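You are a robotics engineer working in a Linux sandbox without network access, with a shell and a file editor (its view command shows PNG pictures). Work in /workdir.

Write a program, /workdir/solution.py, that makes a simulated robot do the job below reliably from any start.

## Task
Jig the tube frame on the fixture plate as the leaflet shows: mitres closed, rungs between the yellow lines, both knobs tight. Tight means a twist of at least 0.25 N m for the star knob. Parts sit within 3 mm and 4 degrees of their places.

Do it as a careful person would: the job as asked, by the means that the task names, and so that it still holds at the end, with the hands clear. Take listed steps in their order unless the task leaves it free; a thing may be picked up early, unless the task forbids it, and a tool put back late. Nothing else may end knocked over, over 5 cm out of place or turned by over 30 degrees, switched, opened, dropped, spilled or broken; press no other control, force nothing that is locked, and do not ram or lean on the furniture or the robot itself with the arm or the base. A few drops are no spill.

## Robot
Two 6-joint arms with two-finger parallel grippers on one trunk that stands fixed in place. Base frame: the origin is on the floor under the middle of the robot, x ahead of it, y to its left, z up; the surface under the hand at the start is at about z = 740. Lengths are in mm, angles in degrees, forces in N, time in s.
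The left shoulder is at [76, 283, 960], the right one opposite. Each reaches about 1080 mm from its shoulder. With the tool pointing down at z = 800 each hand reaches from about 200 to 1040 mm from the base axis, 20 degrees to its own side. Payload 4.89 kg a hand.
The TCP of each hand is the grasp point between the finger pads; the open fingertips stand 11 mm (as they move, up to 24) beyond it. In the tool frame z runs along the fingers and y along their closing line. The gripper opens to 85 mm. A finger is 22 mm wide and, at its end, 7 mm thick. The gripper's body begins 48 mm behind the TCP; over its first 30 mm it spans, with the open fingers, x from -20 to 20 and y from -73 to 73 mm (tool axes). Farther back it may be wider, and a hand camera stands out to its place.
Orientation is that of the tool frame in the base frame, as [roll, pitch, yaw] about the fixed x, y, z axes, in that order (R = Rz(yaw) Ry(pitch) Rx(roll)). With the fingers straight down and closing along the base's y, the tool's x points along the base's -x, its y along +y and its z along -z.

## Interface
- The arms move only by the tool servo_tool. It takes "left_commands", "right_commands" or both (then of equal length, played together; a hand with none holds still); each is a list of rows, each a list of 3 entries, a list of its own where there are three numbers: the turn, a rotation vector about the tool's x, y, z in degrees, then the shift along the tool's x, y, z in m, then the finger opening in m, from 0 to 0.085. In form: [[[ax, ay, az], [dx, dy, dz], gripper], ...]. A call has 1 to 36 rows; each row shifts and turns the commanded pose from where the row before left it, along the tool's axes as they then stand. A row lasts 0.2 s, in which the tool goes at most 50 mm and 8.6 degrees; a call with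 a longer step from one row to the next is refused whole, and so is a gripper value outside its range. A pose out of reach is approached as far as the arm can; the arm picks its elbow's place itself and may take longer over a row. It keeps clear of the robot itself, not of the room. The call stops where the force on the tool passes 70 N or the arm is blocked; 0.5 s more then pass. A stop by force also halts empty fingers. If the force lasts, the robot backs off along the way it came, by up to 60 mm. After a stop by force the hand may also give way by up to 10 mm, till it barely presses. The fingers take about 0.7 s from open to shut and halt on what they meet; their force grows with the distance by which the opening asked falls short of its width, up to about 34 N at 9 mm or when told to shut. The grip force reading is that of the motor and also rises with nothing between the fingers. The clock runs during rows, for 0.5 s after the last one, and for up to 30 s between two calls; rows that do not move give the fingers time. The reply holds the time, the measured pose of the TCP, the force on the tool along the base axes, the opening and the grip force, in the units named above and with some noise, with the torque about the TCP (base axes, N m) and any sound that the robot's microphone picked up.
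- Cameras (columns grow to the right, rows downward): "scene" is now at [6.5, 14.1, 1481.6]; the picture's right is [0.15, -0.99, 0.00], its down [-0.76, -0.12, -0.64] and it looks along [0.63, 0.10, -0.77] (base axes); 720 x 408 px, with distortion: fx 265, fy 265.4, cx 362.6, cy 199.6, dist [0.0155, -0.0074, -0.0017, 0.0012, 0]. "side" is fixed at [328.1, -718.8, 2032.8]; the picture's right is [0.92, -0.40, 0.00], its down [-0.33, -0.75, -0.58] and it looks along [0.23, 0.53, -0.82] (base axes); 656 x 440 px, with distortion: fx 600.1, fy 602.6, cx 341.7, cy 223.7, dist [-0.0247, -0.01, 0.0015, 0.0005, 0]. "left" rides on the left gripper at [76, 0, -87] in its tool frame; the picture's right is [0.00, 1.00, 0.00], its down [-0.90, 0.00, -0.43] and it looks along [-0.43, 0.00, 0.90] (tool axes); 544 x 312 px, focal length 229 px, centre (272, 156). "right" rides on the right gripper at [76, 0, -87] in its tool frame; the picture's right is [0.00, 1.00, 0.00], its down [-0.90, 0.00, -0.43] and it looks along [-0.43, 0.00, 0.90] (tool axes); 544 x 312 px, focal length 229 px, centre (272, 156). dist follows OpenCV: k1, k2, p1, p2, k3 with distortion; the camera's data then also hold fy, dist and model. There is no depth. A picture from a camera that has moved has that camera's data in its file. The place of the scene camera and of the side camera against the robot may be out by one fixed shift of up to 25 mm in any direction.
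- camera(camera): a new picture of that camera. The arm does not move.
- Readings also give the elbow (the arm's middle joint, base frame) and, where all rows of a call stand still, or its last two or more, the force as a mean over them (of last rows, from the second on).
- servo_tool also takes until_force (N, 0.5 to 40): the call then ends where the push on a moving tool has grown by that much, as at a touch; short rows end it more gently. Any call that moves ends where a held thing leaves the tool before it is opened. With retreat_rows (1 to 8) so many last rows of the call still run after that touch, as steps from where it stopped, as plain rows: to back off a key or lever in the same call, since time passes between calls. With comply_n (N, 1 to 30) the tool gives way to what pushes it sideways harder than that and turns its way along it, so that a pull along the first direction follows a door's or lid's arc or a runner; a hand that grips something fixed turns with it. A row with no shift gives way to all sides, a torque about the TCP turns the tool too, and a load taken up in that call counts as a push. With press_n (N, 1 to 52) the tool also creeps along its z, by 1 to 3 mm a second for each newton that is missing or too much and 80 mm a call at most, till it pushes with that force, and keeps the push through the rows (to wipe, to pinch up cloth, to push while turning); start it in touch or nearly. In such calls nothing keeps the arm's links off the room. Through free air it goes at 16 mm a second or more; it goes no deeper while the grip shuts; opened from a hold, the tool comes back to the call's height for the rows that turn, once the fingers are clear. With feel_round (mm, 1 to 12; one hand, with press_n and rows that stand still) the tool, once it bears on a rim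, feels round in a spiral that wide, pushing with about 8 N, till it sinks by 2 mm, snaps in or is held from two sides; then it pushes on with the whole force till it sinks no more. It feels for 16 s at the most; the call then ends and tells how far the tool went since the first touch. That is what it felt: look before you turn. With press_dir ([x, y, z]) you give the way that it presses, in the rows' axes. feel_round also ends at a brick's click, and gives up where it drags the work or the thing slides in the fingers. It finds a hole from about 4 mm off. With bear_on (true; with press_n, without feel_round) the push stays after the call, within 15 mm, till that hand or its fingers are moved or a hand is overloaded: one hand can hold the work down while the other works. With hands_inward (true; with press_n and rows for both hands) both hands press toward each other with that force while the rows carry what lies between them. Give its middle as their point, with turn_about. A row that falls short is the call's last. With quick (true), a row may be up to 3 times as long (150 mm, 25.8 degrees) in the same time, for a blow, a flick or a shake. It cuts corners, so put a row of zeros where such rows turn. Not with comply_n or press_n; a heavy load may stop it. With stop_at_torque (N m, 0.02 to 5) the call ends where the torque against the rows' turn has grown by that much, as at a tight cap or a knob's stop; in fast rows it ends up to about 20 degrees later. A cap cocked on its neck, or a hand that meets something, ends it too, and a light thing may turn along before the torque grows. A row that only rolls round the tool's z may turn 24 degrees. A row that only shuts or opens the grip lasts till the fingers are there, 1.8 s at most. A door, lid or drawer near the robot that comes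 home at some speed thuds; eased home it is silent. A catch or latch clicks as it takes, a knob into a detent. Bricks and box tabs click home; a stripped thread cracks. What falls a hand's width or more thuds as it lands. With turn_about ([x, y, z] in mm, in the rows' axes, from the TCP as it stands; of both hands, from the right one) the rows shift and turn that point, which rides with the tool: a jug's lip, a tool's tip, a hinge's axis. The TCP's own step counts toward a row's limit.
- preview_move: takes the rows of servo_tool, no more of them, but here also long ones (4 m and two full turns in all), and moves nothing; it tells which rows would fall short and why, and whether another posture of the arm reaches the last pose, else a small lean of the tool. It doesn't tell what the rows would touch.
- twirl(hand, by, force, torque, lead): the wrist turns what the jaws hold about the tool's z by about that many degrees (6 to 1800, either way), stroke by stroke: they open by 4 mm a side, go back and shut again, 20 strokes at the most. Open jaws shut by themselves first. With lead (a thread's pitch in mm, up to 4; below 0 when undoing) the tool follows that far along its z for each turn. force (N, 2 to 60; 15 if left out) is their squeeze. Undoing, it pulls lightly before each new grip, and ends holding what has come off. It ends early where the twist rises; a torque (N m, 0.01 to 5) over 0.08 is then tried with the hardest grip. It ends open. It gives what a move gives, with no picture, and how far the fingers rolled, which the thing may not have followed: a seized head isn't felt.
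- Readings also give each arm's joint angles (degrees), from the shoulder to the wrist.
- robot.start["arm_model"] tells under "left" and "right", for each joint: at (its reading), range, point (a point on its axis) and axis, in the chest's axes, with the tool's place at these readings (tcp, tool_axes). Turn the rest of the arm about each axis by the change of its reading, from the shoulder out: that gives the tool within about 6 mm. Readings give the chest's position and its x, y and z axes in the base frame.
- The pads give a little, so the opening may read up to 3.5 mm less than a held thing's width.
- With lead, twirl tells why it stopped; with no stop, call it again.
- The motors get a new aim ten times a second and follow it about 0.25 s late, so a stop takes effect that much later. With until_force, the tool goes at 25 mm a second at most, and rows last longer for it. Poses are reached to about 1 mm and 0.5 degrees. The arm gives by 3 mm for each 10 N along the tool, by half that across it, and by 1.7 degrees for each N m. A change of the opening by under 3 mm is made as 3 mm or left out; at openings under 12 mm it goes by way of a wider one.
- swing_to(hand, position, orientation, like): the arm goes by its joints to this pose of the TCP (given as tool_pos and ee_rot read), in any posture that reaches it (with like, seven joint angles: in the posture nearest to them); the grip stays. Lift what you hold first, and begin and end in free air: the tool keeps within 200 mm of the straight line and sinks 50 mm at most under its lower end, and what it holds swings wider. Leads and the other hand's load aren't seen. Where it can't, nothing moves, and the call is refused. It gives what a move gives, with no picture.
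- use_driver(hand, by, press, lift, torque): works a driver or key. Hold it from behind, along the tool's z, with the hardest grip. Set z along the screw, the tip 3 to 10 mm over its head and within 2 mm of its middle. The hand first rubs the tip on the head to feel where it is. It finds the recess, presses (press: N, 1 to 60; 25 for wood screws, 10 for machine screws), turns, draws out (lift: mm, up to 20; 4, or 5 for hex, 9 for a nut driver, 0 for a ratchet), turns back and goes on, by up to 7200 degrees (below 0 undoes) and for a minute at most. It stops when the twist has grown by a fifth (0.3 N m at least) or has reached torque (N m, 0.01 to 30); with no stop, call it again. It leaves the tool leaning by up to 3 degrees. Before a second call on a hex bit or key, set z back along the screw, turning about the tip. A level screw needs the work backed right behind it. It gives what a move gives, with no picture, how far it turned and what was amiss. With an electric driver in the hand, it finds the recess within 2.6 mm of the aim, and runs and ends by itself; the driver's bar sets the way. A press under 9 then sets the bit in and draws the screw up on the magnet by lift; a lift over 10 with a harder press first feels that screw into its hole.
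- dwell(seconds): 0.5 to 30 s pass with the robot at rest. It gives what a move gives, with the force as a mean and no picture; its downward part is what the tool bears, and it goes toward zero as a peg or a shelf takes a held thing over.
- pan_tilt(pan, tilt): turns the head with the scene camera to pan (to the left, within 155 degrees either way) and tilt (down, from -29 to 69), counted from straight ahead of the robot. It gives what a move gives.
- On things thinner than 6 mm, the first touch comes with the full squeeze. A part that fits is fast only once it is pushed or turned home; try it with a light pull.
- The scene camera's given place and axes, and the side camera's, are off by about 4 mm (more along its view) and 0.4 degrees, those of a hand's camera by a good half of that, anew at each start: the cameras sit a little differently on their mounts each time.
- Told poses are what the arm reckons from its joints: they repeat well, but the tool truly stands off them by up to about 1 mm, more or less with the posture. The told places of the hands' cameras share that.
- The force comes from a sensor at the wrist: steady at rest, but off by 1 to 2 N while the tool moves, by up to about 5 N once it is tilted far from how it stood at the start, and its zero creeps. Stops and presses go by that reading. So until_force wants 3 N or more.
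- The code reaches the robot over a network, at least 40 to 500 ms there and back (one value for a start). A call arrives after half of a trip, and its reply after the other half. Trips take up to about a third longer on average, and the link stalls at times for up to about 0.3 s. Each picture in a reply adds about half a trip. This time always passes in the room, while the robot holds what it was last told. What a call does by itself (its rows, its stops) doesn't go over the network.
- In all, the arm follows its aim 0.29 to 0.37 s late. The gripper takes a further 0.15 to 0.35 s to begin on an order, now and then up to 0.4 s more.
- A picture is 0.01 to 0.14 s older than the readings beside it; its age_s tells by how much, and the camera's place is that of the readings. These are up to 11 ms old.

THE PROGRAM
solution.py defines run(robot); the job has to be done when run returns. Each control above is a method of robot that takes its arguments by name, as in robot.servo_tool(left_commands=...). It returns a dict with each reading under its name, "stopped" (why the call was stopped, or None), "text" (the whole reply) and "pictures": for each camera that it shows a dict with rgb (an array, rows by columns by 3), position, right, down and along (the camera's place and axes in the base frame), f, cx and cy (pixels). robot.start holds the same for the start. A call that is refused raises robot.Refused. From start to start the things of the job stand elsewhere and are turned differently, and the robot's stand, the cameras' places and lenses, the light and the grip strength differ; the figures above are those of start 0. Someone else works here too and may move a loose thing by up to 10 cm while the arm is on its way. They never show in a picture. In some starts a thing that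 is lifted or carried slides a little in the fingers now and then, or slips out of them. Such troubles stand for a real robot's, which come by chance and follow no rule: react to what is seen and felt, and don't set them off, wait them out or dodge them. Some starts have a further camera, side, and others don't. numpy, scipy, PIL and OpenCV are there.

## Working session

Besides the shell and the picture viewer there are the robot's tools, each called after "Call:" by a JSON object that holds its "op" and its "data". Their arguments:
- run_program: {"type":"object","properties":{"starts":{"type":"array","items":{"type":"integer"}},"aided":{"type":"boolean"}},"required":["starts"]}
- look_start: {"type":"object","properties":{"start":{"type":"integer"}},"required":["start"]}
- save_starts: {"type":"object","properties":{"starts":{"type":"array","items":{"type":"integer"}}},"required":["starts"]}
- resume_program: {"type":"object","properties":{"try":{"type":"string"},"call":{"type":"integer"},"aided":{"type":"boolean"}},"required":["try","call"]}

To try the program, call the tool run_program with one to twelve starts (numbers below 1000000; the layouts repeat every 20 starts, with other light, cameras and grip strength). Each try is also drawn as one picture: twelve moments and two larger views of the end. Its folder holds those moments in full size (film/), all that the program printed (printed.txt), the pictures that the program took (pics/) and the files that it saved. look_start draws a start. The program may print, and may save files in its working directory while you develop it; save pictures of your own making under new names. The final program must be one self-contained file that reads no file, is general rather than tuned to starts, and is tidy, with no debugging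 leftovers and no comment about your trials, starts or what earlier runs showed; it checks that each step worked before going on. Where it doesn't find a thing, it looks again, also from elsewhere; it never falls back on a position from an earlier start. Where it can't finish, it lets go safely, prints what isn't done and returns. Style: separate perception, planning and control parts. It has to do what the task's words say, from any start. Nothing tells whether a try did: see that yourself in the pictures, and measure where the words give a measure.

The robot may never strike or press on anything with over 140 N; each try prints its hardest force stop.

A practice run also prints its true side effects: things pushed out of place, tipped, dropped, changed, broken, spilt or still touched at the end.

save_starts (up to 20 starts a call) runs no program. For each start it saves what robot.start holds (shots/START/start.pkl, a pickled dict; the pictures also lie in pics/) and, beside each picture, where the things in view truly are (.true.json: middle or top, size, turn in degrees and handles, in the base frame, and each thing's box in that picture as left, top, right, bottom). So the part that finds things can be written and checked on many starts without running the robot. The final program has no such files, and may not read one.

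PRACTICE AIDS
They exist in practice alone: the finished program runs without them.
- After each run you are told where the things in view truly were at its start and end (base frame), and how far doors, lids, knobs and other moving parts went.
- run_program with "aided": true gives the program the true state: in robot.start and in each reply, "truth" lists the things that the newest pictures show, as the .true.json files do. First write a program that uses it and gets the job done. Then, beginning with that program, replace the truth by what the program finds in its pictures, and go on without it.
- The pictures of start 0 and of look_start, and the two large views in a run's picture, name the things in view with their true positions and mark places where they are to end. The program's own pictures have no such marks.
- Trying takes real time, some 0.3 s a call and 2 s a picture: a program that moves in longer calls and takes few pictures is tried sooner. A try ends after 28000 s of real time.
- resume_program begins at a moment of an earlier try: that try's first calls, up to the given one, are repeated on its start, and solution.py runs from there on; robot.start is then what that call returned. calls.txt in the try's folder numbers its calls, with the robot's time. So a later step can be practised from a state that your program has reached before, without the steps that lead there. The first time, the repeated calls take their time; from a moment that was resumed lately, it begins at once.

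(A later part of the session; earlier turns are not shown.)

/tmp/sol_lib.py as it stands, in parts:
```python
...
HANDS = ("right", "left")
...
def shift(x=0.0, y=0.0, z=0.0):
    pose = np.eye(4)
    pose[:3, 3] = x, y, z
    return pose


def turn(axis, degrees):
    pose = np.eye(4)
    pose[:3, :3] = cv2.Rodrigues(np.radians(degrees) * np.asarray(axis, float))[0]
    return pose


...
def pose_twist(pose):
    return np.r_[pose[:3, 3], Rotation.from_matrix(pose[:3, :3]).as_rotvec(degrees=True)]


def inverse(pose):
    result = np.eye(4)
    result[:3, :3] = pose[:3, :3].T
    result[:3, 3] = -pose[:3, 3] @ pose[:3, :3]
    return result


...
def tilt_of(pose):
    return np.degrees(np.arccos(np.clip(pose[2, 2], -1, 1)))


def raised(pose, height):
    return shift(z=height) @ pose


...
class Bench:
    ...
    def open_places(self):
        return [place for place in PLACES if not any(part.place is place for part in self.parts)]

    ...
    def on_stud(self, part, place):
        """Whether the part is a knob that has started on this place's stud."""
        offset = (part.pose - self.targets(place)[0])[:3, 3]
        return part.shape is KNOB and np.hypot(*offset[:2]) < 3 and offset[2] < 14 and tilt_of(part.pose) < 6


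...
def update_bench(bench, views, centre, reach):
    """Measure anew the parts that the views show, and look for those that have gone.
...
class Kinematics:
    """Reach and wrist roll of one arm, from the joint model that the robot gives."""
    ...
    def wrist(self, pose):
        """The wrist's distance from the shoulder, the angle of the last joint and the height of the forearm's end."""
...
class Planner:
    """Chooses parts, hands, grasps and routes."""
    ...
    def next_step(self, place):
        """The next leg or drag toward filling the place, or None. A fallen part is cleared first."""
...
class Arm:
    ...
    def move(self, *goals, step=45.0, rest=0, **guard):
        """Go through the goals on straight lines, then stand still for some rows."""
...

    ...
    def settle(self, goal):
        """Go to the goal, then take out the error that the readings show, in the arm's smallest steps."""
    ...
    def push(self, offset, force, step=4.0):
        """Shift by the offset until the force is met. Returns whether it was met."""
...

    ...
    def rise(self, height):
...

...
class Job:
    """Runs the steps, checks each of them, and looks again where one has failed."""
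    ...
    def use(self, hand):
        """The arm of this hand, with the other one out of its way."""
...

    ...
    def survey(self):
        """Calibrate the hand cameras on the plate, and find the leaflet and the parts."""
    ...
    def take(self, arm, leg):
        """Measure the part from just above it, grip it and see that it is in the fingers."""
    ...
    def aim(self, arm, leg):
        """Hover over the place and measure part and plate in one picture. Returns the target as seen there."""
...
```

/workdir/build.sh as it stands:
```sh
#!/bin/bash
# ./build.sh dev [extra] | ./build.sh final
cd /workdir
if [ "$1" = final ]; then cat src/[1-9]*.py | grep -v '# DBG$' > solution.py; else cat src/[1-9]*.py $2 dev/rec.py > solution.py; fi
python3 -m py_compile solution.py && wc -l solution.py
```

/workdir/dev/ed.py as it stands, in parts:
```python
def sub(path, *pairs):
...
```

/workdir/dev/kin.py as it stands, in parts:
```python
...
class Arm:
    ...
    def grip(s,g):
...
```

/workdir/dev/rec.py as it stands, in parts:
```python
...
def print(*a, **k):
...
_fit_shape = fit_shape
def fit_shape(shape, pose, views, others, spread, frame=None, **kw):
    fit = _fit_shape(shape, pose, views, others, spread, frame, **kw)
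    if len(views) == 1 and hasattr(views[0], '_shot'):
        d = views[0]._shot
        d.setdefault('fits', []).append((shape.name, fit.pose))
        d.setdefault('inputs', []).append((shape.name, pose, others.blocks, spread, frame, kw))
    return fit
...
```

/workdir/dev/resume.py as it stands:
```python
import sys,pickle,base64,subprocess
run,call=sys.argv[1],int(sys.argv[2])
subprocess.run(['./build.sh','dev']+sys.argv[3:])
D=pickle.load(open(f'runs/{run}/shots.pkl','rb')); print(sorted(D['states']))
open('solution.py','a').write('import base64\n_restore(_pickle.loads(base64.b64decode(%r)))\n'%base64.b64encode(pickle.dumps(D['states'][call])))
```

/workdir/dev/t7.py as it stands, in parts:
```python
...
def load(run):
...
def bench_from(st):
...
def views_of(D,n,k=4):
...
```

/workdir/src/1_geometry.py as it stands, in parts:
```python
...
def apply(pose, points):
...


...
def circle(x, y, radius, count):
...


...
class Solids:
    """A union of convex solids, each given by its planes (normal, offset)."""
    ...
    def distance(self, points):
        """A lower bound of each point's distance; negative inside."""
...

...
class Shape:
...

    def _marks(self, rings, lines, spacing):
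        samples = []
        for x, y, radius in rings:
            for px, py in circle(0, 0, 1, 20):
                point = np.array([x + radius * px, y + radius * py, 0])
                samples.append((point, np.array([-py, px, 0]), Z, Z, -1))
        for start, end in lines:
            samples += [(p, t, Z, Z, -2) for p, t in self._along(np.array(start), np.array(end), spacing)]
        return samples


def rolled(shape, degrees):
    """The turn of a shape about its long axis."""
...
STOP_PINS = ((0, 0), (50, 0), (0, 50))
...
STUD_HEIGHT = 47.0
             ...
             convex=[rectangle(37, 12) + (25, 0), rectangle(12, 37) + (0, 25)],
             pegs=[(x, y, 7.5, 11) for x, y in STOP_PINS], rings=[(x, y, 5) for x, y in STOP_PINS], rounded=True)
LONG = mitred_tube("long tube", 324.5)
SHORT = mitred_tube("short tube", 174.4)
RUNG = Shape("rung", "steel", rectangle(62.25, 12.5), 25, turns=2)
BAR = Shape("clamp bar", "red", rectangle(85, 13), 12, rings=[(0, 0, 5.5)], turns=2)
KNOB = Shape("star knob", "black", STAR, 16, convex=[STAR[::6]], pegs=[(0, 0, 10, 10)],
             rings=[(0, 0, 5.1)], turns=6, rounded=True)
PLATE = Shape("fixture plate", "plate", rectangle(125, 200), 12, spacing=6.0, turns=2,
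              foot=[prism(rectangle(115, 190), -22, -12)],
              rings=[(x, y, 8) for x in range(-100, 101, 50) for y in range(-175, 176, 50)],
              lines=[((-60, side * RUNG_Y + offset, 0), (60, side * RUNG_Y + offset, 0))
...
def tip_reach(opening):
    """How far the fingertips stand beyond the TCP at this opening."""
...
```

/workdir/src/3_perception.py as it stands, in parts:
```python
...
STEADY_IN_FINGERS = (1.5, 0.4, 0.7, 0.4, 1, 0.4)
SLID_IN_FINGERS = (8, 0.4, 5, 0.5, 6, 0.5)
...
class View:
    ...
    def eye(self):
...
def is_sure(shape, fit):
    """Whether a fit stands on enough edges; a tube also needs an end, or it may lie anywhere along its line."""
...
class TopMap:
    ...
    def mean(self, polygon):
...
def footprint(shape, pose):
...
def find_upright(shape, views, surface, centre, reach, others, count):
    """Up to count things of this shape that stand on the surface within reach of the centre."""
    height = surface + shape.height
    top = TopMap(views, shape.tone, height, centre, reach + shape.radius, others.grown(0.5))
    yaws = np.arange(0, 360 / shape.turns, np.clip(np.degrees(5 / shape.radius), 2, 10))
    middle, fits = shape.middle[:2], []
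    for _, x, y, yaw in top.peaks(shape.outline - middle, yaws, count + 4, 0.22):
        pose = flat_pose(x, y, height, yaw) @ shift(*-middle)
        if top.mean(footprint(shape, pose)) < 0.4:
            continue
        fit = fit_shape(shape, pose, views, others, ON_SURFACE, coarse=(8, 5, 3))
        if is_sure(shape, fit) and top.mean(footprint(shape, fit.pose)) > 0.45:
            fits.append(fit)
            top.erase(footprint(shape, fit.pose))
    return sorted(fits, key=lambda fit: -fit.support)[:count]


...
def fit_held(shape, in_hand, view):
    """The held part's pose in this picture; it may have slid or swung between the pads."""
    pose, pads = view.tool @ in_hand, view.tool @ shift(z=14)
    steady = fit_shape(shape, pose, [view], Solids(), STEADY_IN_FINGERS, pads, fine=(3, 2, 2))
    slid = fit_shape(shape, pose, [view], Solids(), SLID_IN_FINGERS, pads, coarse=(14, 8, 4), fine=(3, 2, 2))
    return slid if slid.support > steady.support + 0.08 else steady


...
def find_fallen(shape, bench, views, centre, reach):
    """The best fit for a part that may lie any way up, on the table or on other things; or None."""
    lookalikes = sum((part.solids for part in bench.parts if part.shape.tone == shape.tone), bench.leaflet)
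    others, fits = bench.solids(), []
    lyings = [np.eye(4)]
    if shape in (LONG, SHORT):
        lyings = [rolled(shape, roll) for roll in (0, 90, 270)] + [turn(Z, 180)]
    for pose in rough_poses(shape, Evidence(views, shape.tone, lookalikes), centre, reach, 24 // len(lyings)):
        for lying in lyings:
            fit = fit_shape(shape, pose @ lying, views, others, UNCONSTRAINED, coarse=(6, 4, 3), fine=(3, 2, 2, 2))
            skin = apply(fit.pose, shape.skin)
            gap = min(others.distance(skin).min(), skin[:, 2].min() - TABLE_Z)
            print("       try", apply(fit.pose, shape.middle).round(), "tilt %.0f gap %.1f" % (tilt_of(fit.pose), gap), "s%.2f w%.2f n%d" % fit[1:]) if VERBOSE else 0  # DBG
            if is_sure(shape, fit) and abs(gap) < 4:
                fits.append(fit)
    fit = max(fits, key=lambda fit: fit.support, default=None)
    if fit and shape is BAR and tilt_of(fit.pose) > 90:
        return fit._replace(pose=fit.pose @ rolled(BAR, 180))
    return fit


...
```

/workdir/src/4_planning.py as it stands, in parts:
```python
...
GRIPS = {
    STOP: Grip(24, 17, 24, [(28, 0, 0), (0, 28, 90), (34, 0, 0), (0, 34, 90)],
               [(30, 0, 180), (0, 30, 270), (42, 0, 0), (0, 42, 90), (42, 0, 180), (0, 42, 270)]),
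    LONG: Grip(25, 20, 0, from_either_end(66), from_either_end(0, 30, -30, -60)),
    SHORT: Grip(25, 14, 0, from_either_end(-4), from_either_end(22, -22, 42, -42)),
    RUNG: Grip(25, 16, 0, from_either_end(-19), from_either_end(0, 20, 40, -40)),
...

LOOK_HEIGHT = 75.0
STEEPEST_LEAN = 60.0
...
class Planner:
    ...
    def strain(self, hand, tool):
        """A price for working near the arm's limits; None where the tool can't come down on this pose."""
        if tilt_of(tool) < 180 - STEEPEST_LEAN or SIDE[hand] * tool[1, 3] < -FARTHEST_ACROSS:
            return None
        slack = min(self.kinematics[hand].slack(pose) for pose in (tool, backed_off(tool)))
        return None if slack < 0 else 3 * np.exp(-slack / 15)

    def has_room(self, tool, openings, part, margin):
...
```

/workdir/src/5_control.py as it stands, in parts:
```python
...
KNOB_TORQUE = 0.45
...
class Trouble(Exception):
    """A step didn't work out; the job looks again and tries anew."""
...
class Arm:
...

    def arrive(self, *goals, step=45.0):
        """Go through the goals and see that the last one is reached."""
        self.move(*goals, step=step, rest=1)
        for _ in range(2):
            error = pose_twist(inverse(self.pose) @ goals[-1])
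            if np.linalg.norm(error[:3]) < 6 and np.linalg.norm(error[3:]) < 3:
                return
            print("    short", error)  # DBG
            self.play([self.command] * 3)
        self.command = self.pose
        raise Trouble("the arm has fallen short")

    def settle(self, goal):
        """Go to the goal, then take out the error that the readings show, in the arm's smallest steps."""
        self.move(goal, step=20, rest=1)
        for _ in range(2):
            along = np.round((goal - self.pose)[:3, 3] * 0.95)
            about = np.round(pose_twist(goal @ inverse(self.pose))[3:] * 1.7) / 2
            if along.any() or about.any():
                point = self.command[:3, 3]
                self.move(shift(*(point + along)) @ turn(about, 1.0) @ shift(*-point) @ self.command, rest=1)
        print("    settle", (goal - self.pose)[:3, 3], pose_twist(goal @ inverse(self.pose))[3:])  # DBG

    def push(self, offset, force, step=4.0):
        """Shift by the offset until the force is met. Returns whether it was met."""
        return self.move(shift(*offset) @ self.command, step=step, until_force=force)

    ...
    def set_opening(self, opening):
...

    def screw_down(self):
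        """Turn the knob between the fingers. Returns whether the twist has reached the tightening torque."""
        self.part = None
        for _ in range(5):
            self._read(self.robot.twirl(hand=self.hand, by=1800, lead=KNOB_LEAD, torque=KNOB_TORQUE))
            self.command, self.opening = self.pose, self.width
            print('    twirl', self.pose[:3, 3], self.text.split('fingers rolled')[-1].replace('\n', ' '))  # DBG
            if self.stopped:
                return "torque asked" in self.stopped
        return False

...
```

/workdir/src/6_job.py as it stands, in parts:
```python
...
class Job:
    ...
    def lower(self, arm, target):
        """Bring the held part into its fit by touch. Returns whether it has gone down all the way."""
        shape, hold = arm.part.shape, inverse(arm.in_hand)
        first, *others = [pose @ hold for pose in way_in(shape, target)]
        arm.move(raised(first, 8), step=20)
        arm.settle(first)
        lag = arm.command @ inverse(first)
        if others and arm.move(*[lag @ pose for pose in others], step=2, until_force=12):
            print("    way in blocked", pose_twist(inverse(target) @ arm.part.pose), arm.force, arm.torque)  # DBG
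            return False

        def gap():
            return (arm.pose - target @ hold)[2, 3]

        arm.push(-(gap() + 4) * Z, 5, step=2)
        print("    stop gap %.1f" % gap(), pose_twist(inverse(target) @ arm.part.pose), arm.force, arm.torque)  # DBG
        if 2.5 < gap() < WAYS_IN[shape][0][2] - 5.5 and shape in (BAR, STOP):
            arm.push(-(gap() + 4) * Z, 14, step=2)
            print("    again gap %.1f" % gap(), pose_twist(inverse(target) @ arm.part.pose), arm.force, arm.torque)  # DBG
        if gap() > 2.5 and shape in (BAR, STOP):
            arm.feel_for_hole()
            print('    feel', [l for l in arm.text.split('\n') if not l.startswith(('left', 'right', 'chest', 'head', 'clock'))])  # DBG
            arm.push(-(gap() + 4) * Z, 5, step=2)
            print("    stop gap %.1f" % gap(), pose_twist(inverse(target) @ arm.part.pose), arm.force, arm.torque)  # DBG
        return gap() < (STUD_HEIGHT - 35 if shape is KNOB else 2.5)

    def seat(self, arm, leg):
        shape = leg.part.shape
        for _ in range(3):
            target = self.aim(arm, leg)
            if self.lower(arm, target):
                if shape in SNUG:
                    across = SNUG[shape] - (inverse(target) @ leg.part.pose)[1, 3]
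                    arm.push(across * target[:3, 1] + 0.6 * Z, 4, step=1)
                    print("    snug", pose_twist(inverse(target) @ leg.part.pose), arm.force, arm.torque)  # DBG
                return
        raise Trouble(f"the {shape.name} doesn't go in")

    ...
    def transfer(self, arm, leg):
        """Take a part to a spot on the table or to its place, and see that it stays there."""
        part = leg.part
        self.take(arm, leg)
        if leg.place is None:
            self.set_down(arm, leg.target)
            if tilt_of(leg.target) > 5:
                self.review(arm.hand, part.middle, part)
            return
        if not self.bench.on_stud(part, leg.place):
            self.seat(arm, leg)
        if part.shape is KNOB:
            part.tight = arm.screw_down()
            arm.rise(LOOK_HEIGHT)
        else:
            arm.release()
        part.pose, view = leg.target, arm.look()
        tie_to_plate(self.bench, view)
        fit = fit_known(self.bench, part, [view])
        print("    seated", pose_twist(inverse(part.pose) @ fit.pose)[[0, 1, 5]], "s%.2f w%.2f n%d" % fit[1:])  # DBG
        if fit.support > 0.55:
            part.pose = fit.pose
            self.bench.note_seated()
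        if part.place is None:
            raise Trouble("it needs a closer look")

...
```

View /workdir/pics/a.png

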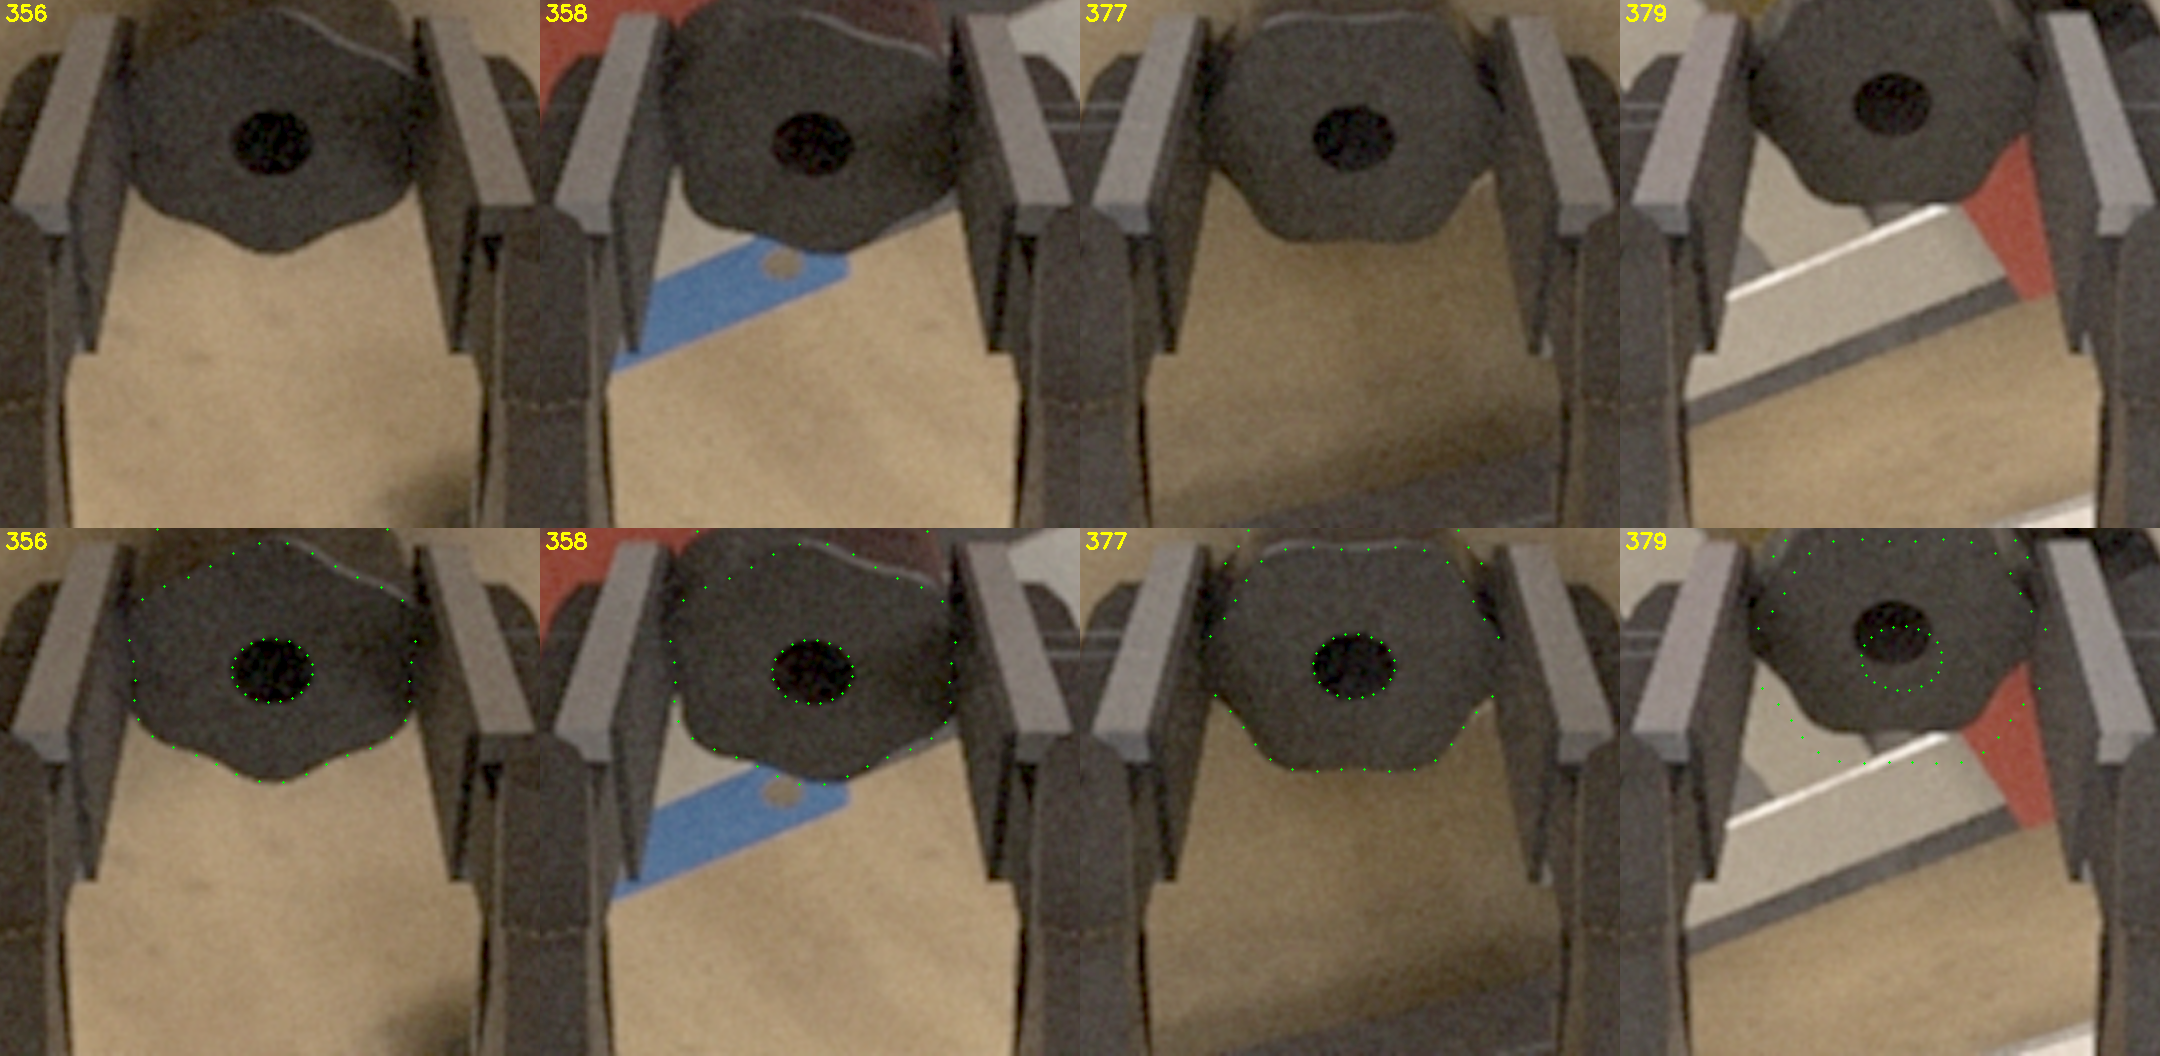

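```bash
cd /workdir && grep "star knob:" runs/015_start17/log.txt; cat > dev/t_knob.py <<'E'

def _work(self):
    self.survey()
    leg = self.planner.next_step(self.bench.open_places()[0]); arm = self.use(leg.hand)
    self.take(arm, leg)
    for off in (3, 2.2, 1.6, 1.0, 0):
        target = self.aim(arm, leg)
        first = raised(shift(off, 0) @ target, 13) @ inverse(arm.in_hand)
        arm.move(raised(first, 8), step=20); arm.settle(first)
        arm.push(-17 * Z, 5, step=2)
        print('OFF', off, pose_twist(inverse(target) @ arm.part.pose), arm.force, arm.stopped, 'roll', arm.kinematics.wrist(arm.pose)[1])
        axis = arm.command @ arm.in_hand
        rot = lambda a: axis @ turn(Z, -a) @ inverse(arm.in_hand)
        ang = 140
        arm.move(*[rot(a) for a in range(20, ang + 1, 20)], rest=1)
        print('  turned', pose_twist(inverse(target) @ arm.part.pose)[:3], arm.force, arm.torque)
        met = arm.push(6 * Z, 5, step=1)
        print('  pull', met, pose_twist(inverse(target) @ arm.part.pose)[:3], arm.force)
        if met:
            arm.move(raised(arm.command, -2))
            axis = arm.command @ arm.in_hand
            arm.move(*[raised(rot(-a), a / 240) for a in range(20, ang + 41, 20)], rest=1)
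            met = arm.push(6 * Z, 5, step=1)
            print('  undone, pull', met, pose_twist(inverse(target) @ arm.part.pose)[:3], arm.force)
            if met: break
        arm.rise(10)
Job.work = _work
E
python3 dev/resume.py 015_start17 $(grep "right star knob:" runs/015_start17/log.txt | head -1 | tr -d '[]' | cut -d' ' -f1) dev/t_knob.py
```

```text
[251] right star knob: right direct cost 0.0 [ 802. -266.  753.]
[268] left star knob: right direct cost 0.0 [ 867. -369.  753.]
1877 solution.py
[42, 58, 73, 89, 105, 123, 141, 159, 177, 193, 210, 218, 234, 251, 268]
```

Call:
{"op": "resume_program", "data": {"try": "015_start17", "call": 251, "aided": true}}

```text
start 17: the program ran to its end; ended at 591 s after 42 calls; force stops 0; side effects: none; picture: runs/016_start17/film.png
truly, at the start (base frame, mm): corner stop middle [716.0, -478.0, 756.0], turned -71.0 degrees; corner stop middle [531.0, -339.0, 756.0], turned -145.0 degrees; corner stop middle [685.0, -295.0, 756.0], turned -51.0 degrees; corner stop middle [974.0, -329.0, 756.0], turned -155.0 degrees; long mitred tube middle [733.0, 242.0, 752.0], turned -4.0 degrees; short mitred tube middle [604.0, 370.0, 752.0], turned -6.0 degrees; square-cut rung middle [845.0, 360.0, 752.0], turned -3.0 degrees; red clamp bar middle [842.0, 106.0, 746.0], turned -104.0 degrees; long mitred tube middle [684.0, 311.0, 752.0], turned 1.0 degrees; short mitred tube middle [626.0, 431.0, 752.0], turned 4.0 degrees; square-cut rung middle [852.0, 440.0, 752.0], turned -31.0 degrees; red clamp bar middle [844.0, -105.0, 746.0], turned -71.0 degrees; star knob middle [801.0, -266.0, 753.0], turned -113.0 degrees; star knob middle [865.0, -368.0, 753.0], turned -86.0 degrees
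truly, at the end (base frame, mm): corner stop middle [750.0, -150.0, 766.0], turned -90.0 degrees; corner stop middle [600.0, -150.0, 766.0], turned -180.0 degrees; corner stop middle [600.0, 150.0, 766.0], turned 90.0 degrees; corner stop middle [750.0, 150.0, 766.0], turned 0.0 degrees; long mitred tube middle [751.0, -1.0, 774.0], turned 90.0 degrees; short mitred tube middle [676.0, 148.0, 774.0], turned -180.0 degrees; square-cut rung middle [675.0, -50.0, 774.0], turned 0.0 degrees; red clamp bar middle [675.0, -100.0, 793.0], turned 0.0 degrees; long mitred tube middle [599.0, 0.0, 774.0], turned -90.0 degrees; short mitred tube middle [674.0, -149.0, 774.0], turned 0.0 degrees; square-cut rung middle [676.0, 49.0, 774.0], turned 0.0 degrees; red clamp bar middle [675.0, 99.0, 793.0], turned 180.0 degrees; star knob middle [456.0, -2.0, 753.0], turned -120.0 degrees; star knob middle [865.0, -368.0, 753.0], turned -86.0 degrees
```

```bash
cd /workdir && cut -c1-200 runs/016_start17/log.txt
```

```text
    confirm [-0.04  0.1   0.13] s1.00 w1.00 n54
    closed w39.1 [ 0.3 -0.4  0.7] [0.03 0.01 0.02] [-0.05  0.63 -0.28 -0.1   0.1  -0.03]
    held0 [ 0.19 -0.28 -0.31 -0.12  0.19  0.03] s0.95 w1.00 n55
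    held1 [-0.14  0.19 -0.13 -0.05  0.17  0.02] s0.83 w1.00 n55 w39.1 [ 0.5 -0.6  0.3] [0.08 0.03 0.01]
    plate [ 1.5   0.29 -0.11 -0.01 -0.06  0.06] s0.96 w1.00 n256
    settle [-0.42  0.32 -0.83] [ 0.04  0.17 -0.17]
OFF 3 [ 3.35 -0.43 10.53 -0.04 -0.17  0.17] [ 0.7 -0.1  0.7] stopped in row 5 (right hand): the force on the tool changed by as much as was asked; the commanded pose now lies on the row's line, as far
  turned [ 2.97 -1.06 10.53] [ 0.3 -0.4  0.4] [0.03 0.03 0.01]
  pull False [ 2.68 -0.86 16.63] [ 0.3 -0.1 -0.4]
    held1 [ 0.22  0.07 -0.13 -0.12  0.29  0.04] s0.93 w1.00 n55 w39.1 [ 0.4 -0.3 -0.2] [0.04 0.03 0.02]
    plate [ 1.36  0.27 -0.09 -0.   -0.06  0.05] s0.97 w1.00 n261
    settle [-0.41  0.21  0.27] [-0.13  0.14 -0.16]
OFF 2.2 [ 2.64 -0.2  10.43  0.13 -0.14  0.16] [ 0.3 -0.6  0.7] stopped in row 3 (right hand): the force on the tool changed by as much as was asked; the commanded pose now lies on the row's line, as f
  turned [ 3.21 -0.3  10.43] [ 0.3  0.1 -0.2] [-0.01  0.04  0.  ]
  pull False [ 3.02 -0.2  16.93] [ 0.3 -0.5 -0.5]
    held1 [-0.04  0.19 -0.07 -0.19  0.45  0.06] s0.95 w1.00 n55 w39.1 [ 0.4 -0.4 -0.1] [0.05 0.04 0.01]
    plate [ 1.54  0.1  -0.07 -0.01 -0.05  0.05] s0.96 w1.00 n254
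    settle [-0.09 -0.06  0.07] [-0.1   0.09  0.26]
OFF 1.6 [ 1.17 -0.03 10.33  0.1   0.21 -0.26] [-0.2 -0.2  1. ] stopped in row 4 (right hand): the force on the tool changed by as much as was asked; the commanded pose now lies on the row's line, as f
  turned [-1.94 -1.23  9.33] [-10.7  -5.4   1.6] [0.15 0.48 0.01]
  pull True [-1.95 -1.32  9.33] [ 0.3 -0.6 -0.1]
  undone, pull True [-0.37  0.67 10.03] [3.7 2.2 0. ]
Not done: right star knob, left star knob
rss 117 cpu 1
```

```bash
cd /workdir && cat > dev/t_knob.py <<'E'

def _work(self):
    self.survey()
    leg = self.planner.next_step(self.bench.open_places()[0]); arm = self.use(leg.hand)
    self.take(arm, leg)
    for off in ((2, 0), (-2, 0), (0, 2), (0, -2), (1.2, 0), (0, 0)):
        target = self.aim(arm, leg)
        first = raised(shift(*off) @ target, 13) @ inverse(arm.in_hand)
        arm.move(raised(first, 8), step=20); arm.settle(first)
        arm.push(-17 * Z, 5, step=2)
        print('OFF', off, (arm.part.pose - target)[:3, 3], arm.force, arm.stopped[100:], 'roll', arm.kinematics.wrist(arm.pose)[1])
        down = arm.command; total = 0
        for ang in (0, 24, 24, 48):
            down = down @ turn(Z, ang); total += ang
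            arm.move(raised(down, -0.7), rest=2)
            print('  turned', total, (arm.part.pose - target)[:3, 3], arm.force, arm.torque)
            arm.move(raised(down, 3), rest=3)
            print('    pull', (arm.part.pose - target)[:3, 3], arm.force)
            fast = arm.force[2] < -3.5
            arm.move(down, rest=1)
            if fast: break
        if fast:
            arm.move(down @ turn(Z, -total - 40), rest=1)
            arm.move(raised(arm.command, 3), rest=3)
            print('  undone, pull', (arm.part.pose - target)[:3, 3], arm.force)
            if arm.force[2] < -3.5: break
        arm.rise(10)
Job.work = _work
E
python3 dev/resume.py 015_start17 251 dev/t_knob.py
```

```text
1878 solution.py
[42, 58, 73, 89, 105, 123, 141, 159, 177, 193, 210, 218, 234, 251, 268]
```

Call:
{"op": "resume_program", "data": {"try": "015_start17", "call": 251, "aided": true}}

```text
start 17: the program crashed; ended at 545 s after 28 calls; force stops 0; side effects: fj knob0 is still touched; picture: runs/017_start17/film.png
truly, at the start (base frame, mm): corner stop middle [716.0, -478.0, 756.0], turned -71.0 degrees; corner stop middle [531.0, -339.0, 756.0], turned -145.0 degrees; corner stop middle [685.0, -295.0, 756.0], turned -51.0 degrees; corner stop middle [974.0, -329.0, 756.0], turned -155.0 degrees; long mitred tube middle [733.0, 242.0, 752.0], turned -4.0 degrees; short mitred tube middle [604.0, 370.0, 752.0], turned -6.0 degrees; square-cut rung middle [845.0, 360.0, 752.0], turned -3.0 degrees; red clamp bar middle [842.0, 106.0, 746.0], turned -104.0 degrees; long mitred tube middle [684.0, 311.0, 752.0], turned 1.0 degrees; short mitred tube middle [626.0, 431.0, 752.0], turned 4.0 degrees; square-cut rung middle [852.0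, 440.0, 752.0], turned -31.0 degrees; red clamp bar middle [844.0, -105.0, 746.0], turned -71.0 degrees; star knob middle [801.0, -266.0, 753.0], turned -113.0 degrees; star knob middle [865.0, -368.0, 753.0], turned -86.0 degrees
truly, at the end (base frame, mm): corner stop middle [750.0, -150.0, 766.0], turned -90.0 degrees; corner stop middle [600.0, -150.0, 766.0], turned -180.0 degrees; corner stop middle [600.0, 150.0, 766.0], turned 90.0 degrees; corner stop middle [750.0, 150.0, 766.0], turned 0.0 degrees; long mitred tube middle [751.0, -1.0, 774.0], turned 90.0 degrees; short mitred tube middle [676.0, 148.0, 774.0], turned -180.0 degrees; square-cut rung middle [675.0, -50.0, 774.0], turned 0.0 degrees; red clamp bar middle [675.0, -100.0, 793.0], turned 0.0 degrees; long mitred tube middle [599.0, 0.0, 774.0], turned -90.0 degrees; short mitred tube middle [674.0, -149.0, 774.0], turned 0.0 degrees; square-cut rung middle [676.0, 49.0, 774.0], turned 0.0 degrees; red clamp bar middle [675.0, 99.0, 793.0], turned 180.0 degrees; star knob middle [673.0, -100.0, 833.0], turned -121.0 degrees; star knob middle [865.0, -368.0, 753.0], turned -86.0 degrees; tube frame leaflet middle [1016.0, -23.0, 873.0], turned -92.0 degrees
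Traceback (most recent call last):
  File "solution.py", line 1823, in run
    _run(_rec)
    ~~~~^^^^^^
  File "solution.py", line 1758, in run
    job.work()
    ~~~~~~~~^^
  File "solution.py", line 1770, in _work
    target = self.aim(arm, leg)
  File "solution.py", line 1594, in aim
    raise Trouble(f"the {shape.name} needs a new grip")
<run_path>.Trouble: the star knob needs a new grip
```

```bash
cd /workdir && grep -v "held\|confirm\|closed\|plate" runs/017_start17/log.txt | cut -c1-200
```

```text
    settle [-0.14 -0.3  -0.07] [ 0.03 -0.22  0.22]
OFF (2, 0) [ 2.21  0.3  10.27] [ 0.3 -0.2  0.9] pose now lies on the row's line, as far along as the tool got roll 16.43230340717823
  turned 0 [ 2.21  0.4  10.27] [0.2 0.  2.9] [-0.03  0.03  0.  ]
    pull [ 2.11  0.1  13.07] [ 0.4  0.  -0.2]
  turned 24 [ 1.84 -0.81 10.67] [-1.1 -4.2  3. ] [-0.15  0.04  0.01]
    pull [ 2.03  0.13 13.67] [ 0.1 -0.6 -0.5]
  turned 48 [ 1.23 -1.43 10.57] [-4.7 -4.8  3.3] [-0.17  0.1   0.02]
    pull [ 2.16  0.41 13.47] [ 0.5 -0.5 -0.1]
  turned 96 [ 2.57 -0.13 11.27] [ 0.3 -0.7  3.2] [-0.01  0.02 -0.01]
    pull [ 2.07 -0.01 13.57] [ 0.5 -0.4 -0.3]
Traceback (most recent call last):
  File "solution.py", line 1823, in run
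    _run(_rec)
    ~~~~^^^^^^
  File "solution.py", line 1758, in run
    job.work()
    ~~~~~~~~^^
  File "solution.py", line 1770, in _work
    target = self.aim(arm, leg)
  File "solution.py", line 1594, in aim
    raise Trouble(f"the {shape.name} needs a new grip")
<run_path>.Trouble: the star knob needs a new grip

rss 118 cpu 1
```

```bash
cd /workdir && sed -i 's/for off in ((2, 0), (-2, 0), (0, 2), (0, -2), (1.2, 0), (0, 0)):/for off in ((0, 0), (-1, 0), (0, 1), (0, -1), (1, 0)):/' dev/t_knob.py && python3 dev/resume.py 015_start17 251 dev/t_knob.py
```

```text
1878 solution.py
[42, 58, 73, 89, 105, 123, 141, 159, 177, 193, 210, 218, 234, 251, 268]
```

Call:
{"op": "resume_program", "data": {"try": "015_start17", "call": 251, "aided": true}}

```text
start 17: the program crashed; ended at 568 s after 44 calls; force stops 0; side effects: fj knob0 is still touched; picture: runs/018_start17/film.png
truly, at the start (base frame, mm): corner stop middle [716.0, -478.0, 756.0], turned -71.0 degrees; corner stop middle [531.0, -339.0, 756.0], turned -145.0 degrees; corner stop middle [685.0, -295.0, 756.0], turned -51.0 degrees; corner stop middle [974.0, -329.0, 756.0], turned -155.0 degrees; long mitred tube middle [733.0, 242.0, 752.0], turned -4.0 degrees; short mitred tube middle [604.0, 370.0, 752.0], turned -6.0 degrees; square-cut rung middle [845.0, 360.0, 752.0], turned -3.0 degrees; red clamp bar middle [842.0, 106.0, 746.0], turned -104.0 degrees; long mitred tube middle [684.0, 311.0, 752.0], turned 1.0 degrees; short mitred tube middle [626.0, 431.0, 752.0], turned 4.0 degrees; square-cut rung middle [852.0, 440.0, 752.0], turned -31.0 degrees; red clamp bar middle [844.0, -105.0, 746.0], turned -71.0 degrees; star knob middle [801.0, -266.0, 753.0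], turned -113.0 degrees; star knob middle [865.0, -368.0, 753.0], turned -86.0 degrees
truly, at the end (base frame, mm): corner stop middle [750.0, -150.0, 766.0], turned -90.0 degrees; corner stop middle [600.0, -150.0, 766.0], turned -180.0 degrees; corner stop middle [600.0, 150.0, 766.0], turned 90.0 degrees; corner stop middle [750.0, 150.0, 766.0], turned 0.0 degrees; long mitred tube middle [751.0, -1.0, 774.0], turned 90.0 degrees; short mitred tube middle [676.0, 148.0, 774.0], turned -180.0 degrees; square-cut rung middle [675.0, -50.0, 774.0], turned 0.0 degrees; red clamp bar middle [675.0, -100.0, 793.0], turned 0.0 degrees; long mitred tube middle [599.0, 0.0, 774.0], turned -90.0 degrees; short mitred tube middle [674.0, -149.0, 774.0], turned 0.0 degrees; square-cut rung middle [676.0, 49.0, 774.0], turned 0.0 degrees; red clamp bar middle [675.0, 99.0, 793.0], turned 180.0 degrees; star knob middle [674.0, -100.0, 834.0], turned -120.0 degrees; star knob middle [865.0, -368.0, 753.0], turned -86.0 degrees; tube frame leaflet middle [1016.0, -23.0, 873.0], turned -92.0 degrees
Traceback (most recent call last):
  File "solution.py", line 1823, in run
    _run(_rec)
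    ~~~~^^^^^^
  File "solution.py", line 1758, in run
    job.work()
    ~~~~~~~~^^
  File "solution.py", line 1770, in _work
    target = self.aim(arm, leg)
  File "solution.py", line 1594, in aim
    raise Trouble(f"the {shape.name} needs a new grip")
<run_path>.Trouble: the star knob needs a new grip
```

```bash
cd /workdir && grep -v "held0\|confirm\|closed\|plate" runs/018_start17/log.txt | cut -c1-200
```

```text
    held1 [ 0.3  -0.06 -0.23 -0.05  0.27  0.01] s0.88 w1.00 n55 w39.1 [ 0.6 -0.1  0.4] [0.02 0.06 0.01]
    settle [-0.38  0.53  0.72] [-0.24  0.05  0.01]
OFF (0, 0) [ 0.19 -0.21  8.98] [ 0.  -0.1  1.1] pose now lies on the row's line, as far along as the tool got roll 16.2089170216427
  turned 0 [ 0.28 -0.21  8.98] [-3.3 -0.6  3.1] [-0.06  0.08  0.  ]
    pull [ 1.   -0.3  11.88] [ 0.1 -0.3 -0.6]
  turned 24 [ 0.17 -0.7   8.98] [-2.2 -2.2  2.5] [0.02 0.08 0.04]
    pull [ 0.27 -0.6   8.98] [-1.9 -2.8 -4.8]
  undone, pull [ 1.17 -0.61 12.08] [ 0.3  0.  -0.6]
    held1 [ 0.48  0.02 -0.23 -0.05  0.45  0.01] s0.90 w1.00 n54 w39.1 [ 0.3 -0.2  0.1] [0.03 0.02 0.  ]
    settle [ 0.49  0.04 -0.95] [ 0.06 -0.23  0.11]
OFF (-1, 0) [-1.23 -0.13 10.56] [ 0.6 -0.1  1. ] pose now lies on the row's line, as far along as the tool got roll 16.362529374303506
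  turned 0 [-1.22 -0.15 10.55] [ 0.6 -0.2  0.9] [0.02 0.07 0.01]
    pull [-1.22  0.05 13.55] [ 0.6 -0.2 -0.4]
  turned 24 [-1.09  0.16 10.36] [ 0.7 -0.4  0.2] [0.02 0.07 0.  ]
    pull [-1.37  0.15 13.35] [ 0.5 -0.2 -0.3]
  turned 48 [-1.21  0.12 10.35] [ 0.4 -0.7  0.2] [ 0.08  0.06 -0.01]
    pull [-1.01  0.12 13.35] [ 0.3 -0.3 -0.5]
  turned 96 [-0.92 -0.08 10.65] [-0.4 -3.1  0.8] [-0.06  0.07  0.01]
    pull [-0.92  0.45 13.76] [ 0.5  0.2 -0.4]
    held1 [ 2.16  0.19 -0.73 -0.04 -4.84  0.07] s0.96 w1.00 n56 w39.1 [-0.2 -0.3 -0.1] [ 0.02 -0.04  0.  ]
Traceback (most recent call last):
  File "solution.py", line 1823, in run
    _run(_rec)
    ~~~~^^^^^^
  File "solution.py", line 1758, in run
    job.work()
    ~~~~~~~~^^
  File "solution.py", line 1770, in _work
    target = self.aim(arm, leg)
  File "solution.py", line 1594, in aim
    raise Trouble(f"the {shape.name} needs a new grip")
<run_path>.Trouble: the star knob needs a new grip

rss 118 cpu 1
```

```bash
cd /workdir && cat > /tmp/e4.py <<'E'
import sys; sys.path.insert(0,'dev')
from ed import sub
sub('src/5_control.py',
(('    def arrive(','    def push('),'''    def arrive(self, *goals, step=45.0):
        """Go through the goals and see that the last one is reached; on a long way small errors add up."""
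        self.move(*goals, step=step, rest=1)
        for _ in range(2):
            error = pose_twist(inverse(self.pose) @ goals[-1])
            if np.linalg.norm(error[:3]) < 5 and np.linalg.norm(error[3:]) < 2.5:
                return
            print("    short", error)  # DBG
            self.command = self.pose
            self.move(goals[-1], rest=1, until_force=15)
        self.command = self.pose
        raise Trouble("the arm has fallen short")

    def settle(self, goal):
        """Go to the goal, then take out the error that the readings show, in the arm's smallest steps."""
        self.move(goal, step=20, rest=1)
        for gain in (1.0, 0.9, 0.75, 0.65):
            along = np.round((goal - self.pose)[:3, 3] * 0.95 * gain)
            about = np.round(pose_twist(goal @ inverse(self.pose))[3:] * 1.7 * gain) / 2
            if along.any() or about.any():
                print("    settle by", (goal - self.pose)[:3, 3], pose_twist(goal @ inverse(self.pose))[3:])  # DBG
                point = self.command[:3, 3]
                self.move(shift(*(point + along)) @ turn(about, 1.0) @ shift(*-point) @ self.command, rest=1)
        print("    settle", (goal - self.pose)[:3, 3], pose_twist(goal @ inverse(self.pose))[3:])  # DBG

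'''),
('''    def screw_down(self):
        """Turn the knob between the fingers. Returns whether the twist has reached the tightening torque."""
        self.part = None
''','''    def start_thread(self):
        """Give the held knob a short turn on its stud. Returns whether it then withstands a light pull."""
        self.move(raised(self.command, -0.7) @ turn(Z, 32), rest=1, stop_at_torque=KNOB_TORQUE)
        down, height = self.command, self.pose[2, 3]
        self.move(raised(down, 5), rest=2)
        print("    pull %.1f" % (self.pose[2, 3] - height), self.force)  # DBG
        if self.pose[2, 3] - height > 1.5:
            return False
        self.move(raised(down, 1))
        return True

    def screw_down(self):
        """Turn the knob on with a full grip. Returns whether the twist has reached the tightening torque."""
        slid = self.in_hand[2, 3] + GRIPS[KNOB].depth - tip_reach(self.grip_width)
        print("    slid %.1f" % slid)  # DBG
        self.part = None
        if slid > 2:
            self.set_opening(self.grip_width + 9)
            self.move(self.command @ shift(z=slid))
'''))
sub('src/4_planning.py',
('''        return None if slack < 0 else 3 * np.exp(-slack / 15)
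''','''        return None if slack < 0 else 3 * np.exp(-slack / 15) + (self.kinematics[hand].wrist(tool)[1] / 300) ** 2
'''),
('''LOOK_HEIGHT = 75.0''','''# Where a part is aimed, from its measured place, at each try to seat it.
NUDGES = ((0, 0), (0, 0), (0.8, 0), (-0.8, 0), (0, 0.8), (0, -0.8))

LOOK_HEIGHT = 75.0'''))
sub('src/6_job.py',
('''        return gap() < (STUD_HEIGHT - 35 if shape is KNOB else 2.5)
''','''        return gap() < 12 and arm.start_thread() if shape is KNOB else gap() < 2.5
'''),
('''        for _ in range(3):
            target = self.aim(arm, leg)
            if self.lower(arm, target):''','''        for nudge in NUDGES:
            target = self.aim(arm, leg)
            if self.lower(arm, target @ shift(*nudge)):'''),
('''        if not self.bench.on_stud(part, leg.place):''','''        if not (self.bench.on_stud(part, leg.place) and arm.start_thread()):'''))
sub('src/3_perception.py',
('''    steady = fit_shape(shape, pose, [view], Solids(), STEADY_IN_FINGERS, pads, fine=(3, 2, 2))
    slid = fit_shape(shape, pose, [view], Solids(), SLID_IN_FINGERS, pads, coarse=(14, 8, 4), fine=(3, 2, 2))
    return slid if slid.support > steady.support + 0.08 else steady
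''','''    spin = np.r_[np.zeros(5), 15 * (shape is KNOB)]
    steady, *slid = [fit_shape(shape, pose, [view], Solids(), spread + spin, pads, coarse, fine=(3, 2, 2))
                     for spread, coarse in ((STEADY_IN_FINGERS, ()), (SLID_IN_FINGERS, (6, 3)),
                                            (SLID_IN_FINGERS, (14, 8, 4)))]
    slid = max(slid, key=lambda fit: fit.support)
    return slid if slid.support > steady.support + 0.08 else steady
'''),
('''        if is_sure(shape, fit) and top.mean(footprint(shape, fit.pose)) > 0.45:
''','''        room = others.distance(apply(fit.pose, shape.skin)).min()
        if is_sure(shape, fit) and top.mean(footprint(shape, fit.pose)) > 0.45 and room > -4:
'''),
('''    lyings = [np.eye(4)]
    if shape in (LONG, SHORT):
        lyings = [rolled(shape, roll) for roll in (0, 90, 270)] + [turn(Z, 180)]
''','''    lyings = [np.eye(4)]
    if shape in (LONG, SHORT):
        lyings = [rolled(shape, roll) for roll in (0, 90, 270)] + [turn(Z, 180)]
    elif shape is KNOB:
        lyings.append(shift(z=-KNOB.depth) @ turn(X, 180))
'''),
('centre, reach, 24 // len(lyings)):','centre, reach, 32 // len(lyings)):'))
sub('src/1_geometry.py',
('''    def _marks(self, rings, lines, spacing):
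        samples = []
        for x, y, radius in rings:
            for px, py in circle(0, 0, 1, 20):
                point = np.array([x + radius * px, y + radius * py, 0])
                samples.append((point, np.array([-py, px, 0]), Z, Z, -1))
''','''    def _marks(self, rings, lines, spacing):
        samples = []
        for x, y, z, radius in rings:
            face = -Z if z < 0 else Z
            for px, py in circle(0, 0, 1, 20):
                point = np.array([x + radius * px, y + radius * py, z])
                samples.append((point, np.array([-py, px, 0]), face, face, -1))
'''),
('rings=[(x, y, 5) for x, y in STOP_PINS]','rings=[(x, y, 0, 5) for x, y in STOP_PINS]'),
('rings=[(0, 0, 5.5)]','rings=[(0, 0, 0, 5.5), (0, 0, -12, 5.5)]'),
('rings=[(0, 0, 5.1)]','rings=[(0, 0, 0, 5.1), (0, 0, -26, 5.1)]'),
('rings=[(x, y, 8) for x','rings=[(x, y, 0, 8) for x'))
sub('dev/rec.py',('def fit_shape(shape, pose, views, others, spread, frame=None, **kw):\n','def fit_shape(shape, pose, views, others, spread, frame=None, coarse=(), **kw):\n    kw["coarse"] = coarse\n'))
E
python3 /tmp/e4.py; python3 dev/t7.py 015_start4 387 | sort -t's' -k2 | tail -12;  python3 - <<'E'
import cv2
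im=cv2.imread('pics/a.png'); 
cs=[(450,220),(1265,280),(390,750),(1275,685)]
import numpy as np
cv2.imwrite('pics/a.png',np.hstack([cv2.resize(im[y-55:y+55,x-55:x+55],None,fx=3.5,fy=3.5,interpolation=cv2.INTER_CUBIC) for x,y in cs]))
E
```

```text
       try [698.  38. 787.] tilt 57 gap -9.6 s0.51 w0.82 n175
       try [693.  30. 788.] tilt 78 gap -11.3 s0.51 w1.00 n123
       try [699.  28. 788.] tilt 24 gap -8.0 s0.53 w0.83 n193
       try [700.  31. 784.] tilt 26 gap -8.9 s0.55 w1.00 n170
       try [699.  28. 790.] tilt 129 gap -3.4 s0.56 w1.00 n181
       try [695.  30. 794.] tilt 150 gap -7.9 s0.57 w1.00 n203
       try [697.  35. 784.] tilt 43 gap -9.3 s0.59 w0.70 n193
       try [700.  31. 784.] tilt 24 gap -8.7 s0.59 w1.00 n169
       try [697.  33. 787.] tilt 38 gap -6.5 s0.71 w1.00 n174
       try [697.  27. 795.] tilt 142 gap -0.4 s0.76 w1.00 n199
       try [697.  27. 795.] tilt 142 gap -0.5 s0.77 w1.00 n198
015_start4 387 star knob (array([697.,  27., 795.]), 142, 's0.77 e1.00 n198') true {(697.0, 27.0, 795.0, 141)} 5s
```

View /workdir/pics/a.png

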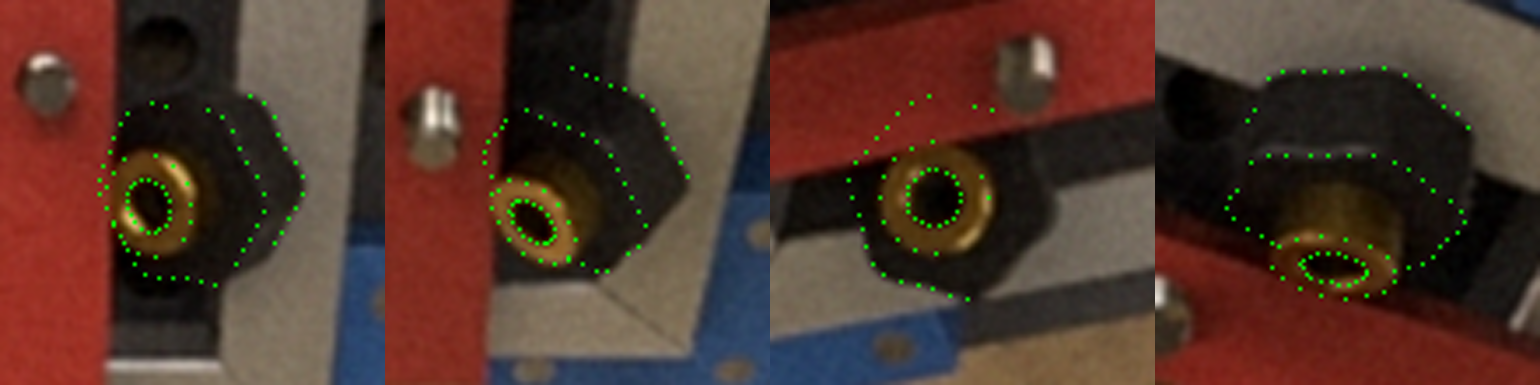

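```bash
cd /workdir && cat > dev/t10.py <<'E'
# offline: review then plan.  t10.py run call
from t7 import *
run,n=sys.argv[1],int(sys.argv[2]); D=load(run); st=D['states'][n]; b=bench_from(st)
if 'review' in st:
    V,T=views_of(D,n); update_bench(b,V,np.r_[st['review'][1][:2],740],220)
P=Planner(b,{h:Kinematics(D['start'],h) for h in HANDS})
for k in range(4):
    t=time.time(); place=b.open_places()[0]; s=P.next_step(place)
    if s is None: print('NONE',time.time()-t); break
    if isinstance(s,Drag): print('drag',s.offset); s.part.pose=shift(*s.offset)@s.part.pose; continue
    print(place.name,s.hand,'from',s.part.middle,round(tilt_of(s.part.pose)),'tool tilt',180-tilt_of(s.part.pose@s.grasp.tool),'to',apply(s.target,s.part.shape.middle),round(tilt_of(s.target)),180-tilt_of(s.target@s.grasp.held),s.place and 'SEAT','cost %.1f'%s.cost,'%.1fs'%(time.time()-t))
    if s.place: break
    s.part.pose=s.target
E
python3 dev/t10.py 015_start4 387 | grep -v check; python3 dev/t10.py 013_start15 116 | grep -v check
```

```text
  found star knob []
  fallen star knob [697.2  27.3 794.9] tilt 141.5 s0.76 w1.00 n199
NONE 7.546069145202637
  found corner stop []
  fallen corner stop [570.4  17.1 775.2] tilt 64.0 s0.86 w1.00 n602
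far left corner stop right from [570.44  17.1  775.19] 64 tool tilt 56.01198637105841 to [559.58   0.   755.5 ] 0 7.999999999999972 None cost 1.9 0.3s
far left corner stop left from [559.58   0.   755.5 ] 0 tool tilt 0.0 to [849.77 199.71 766.3 ] 0 0.0 SEAT cost 0.1 0.0s
```

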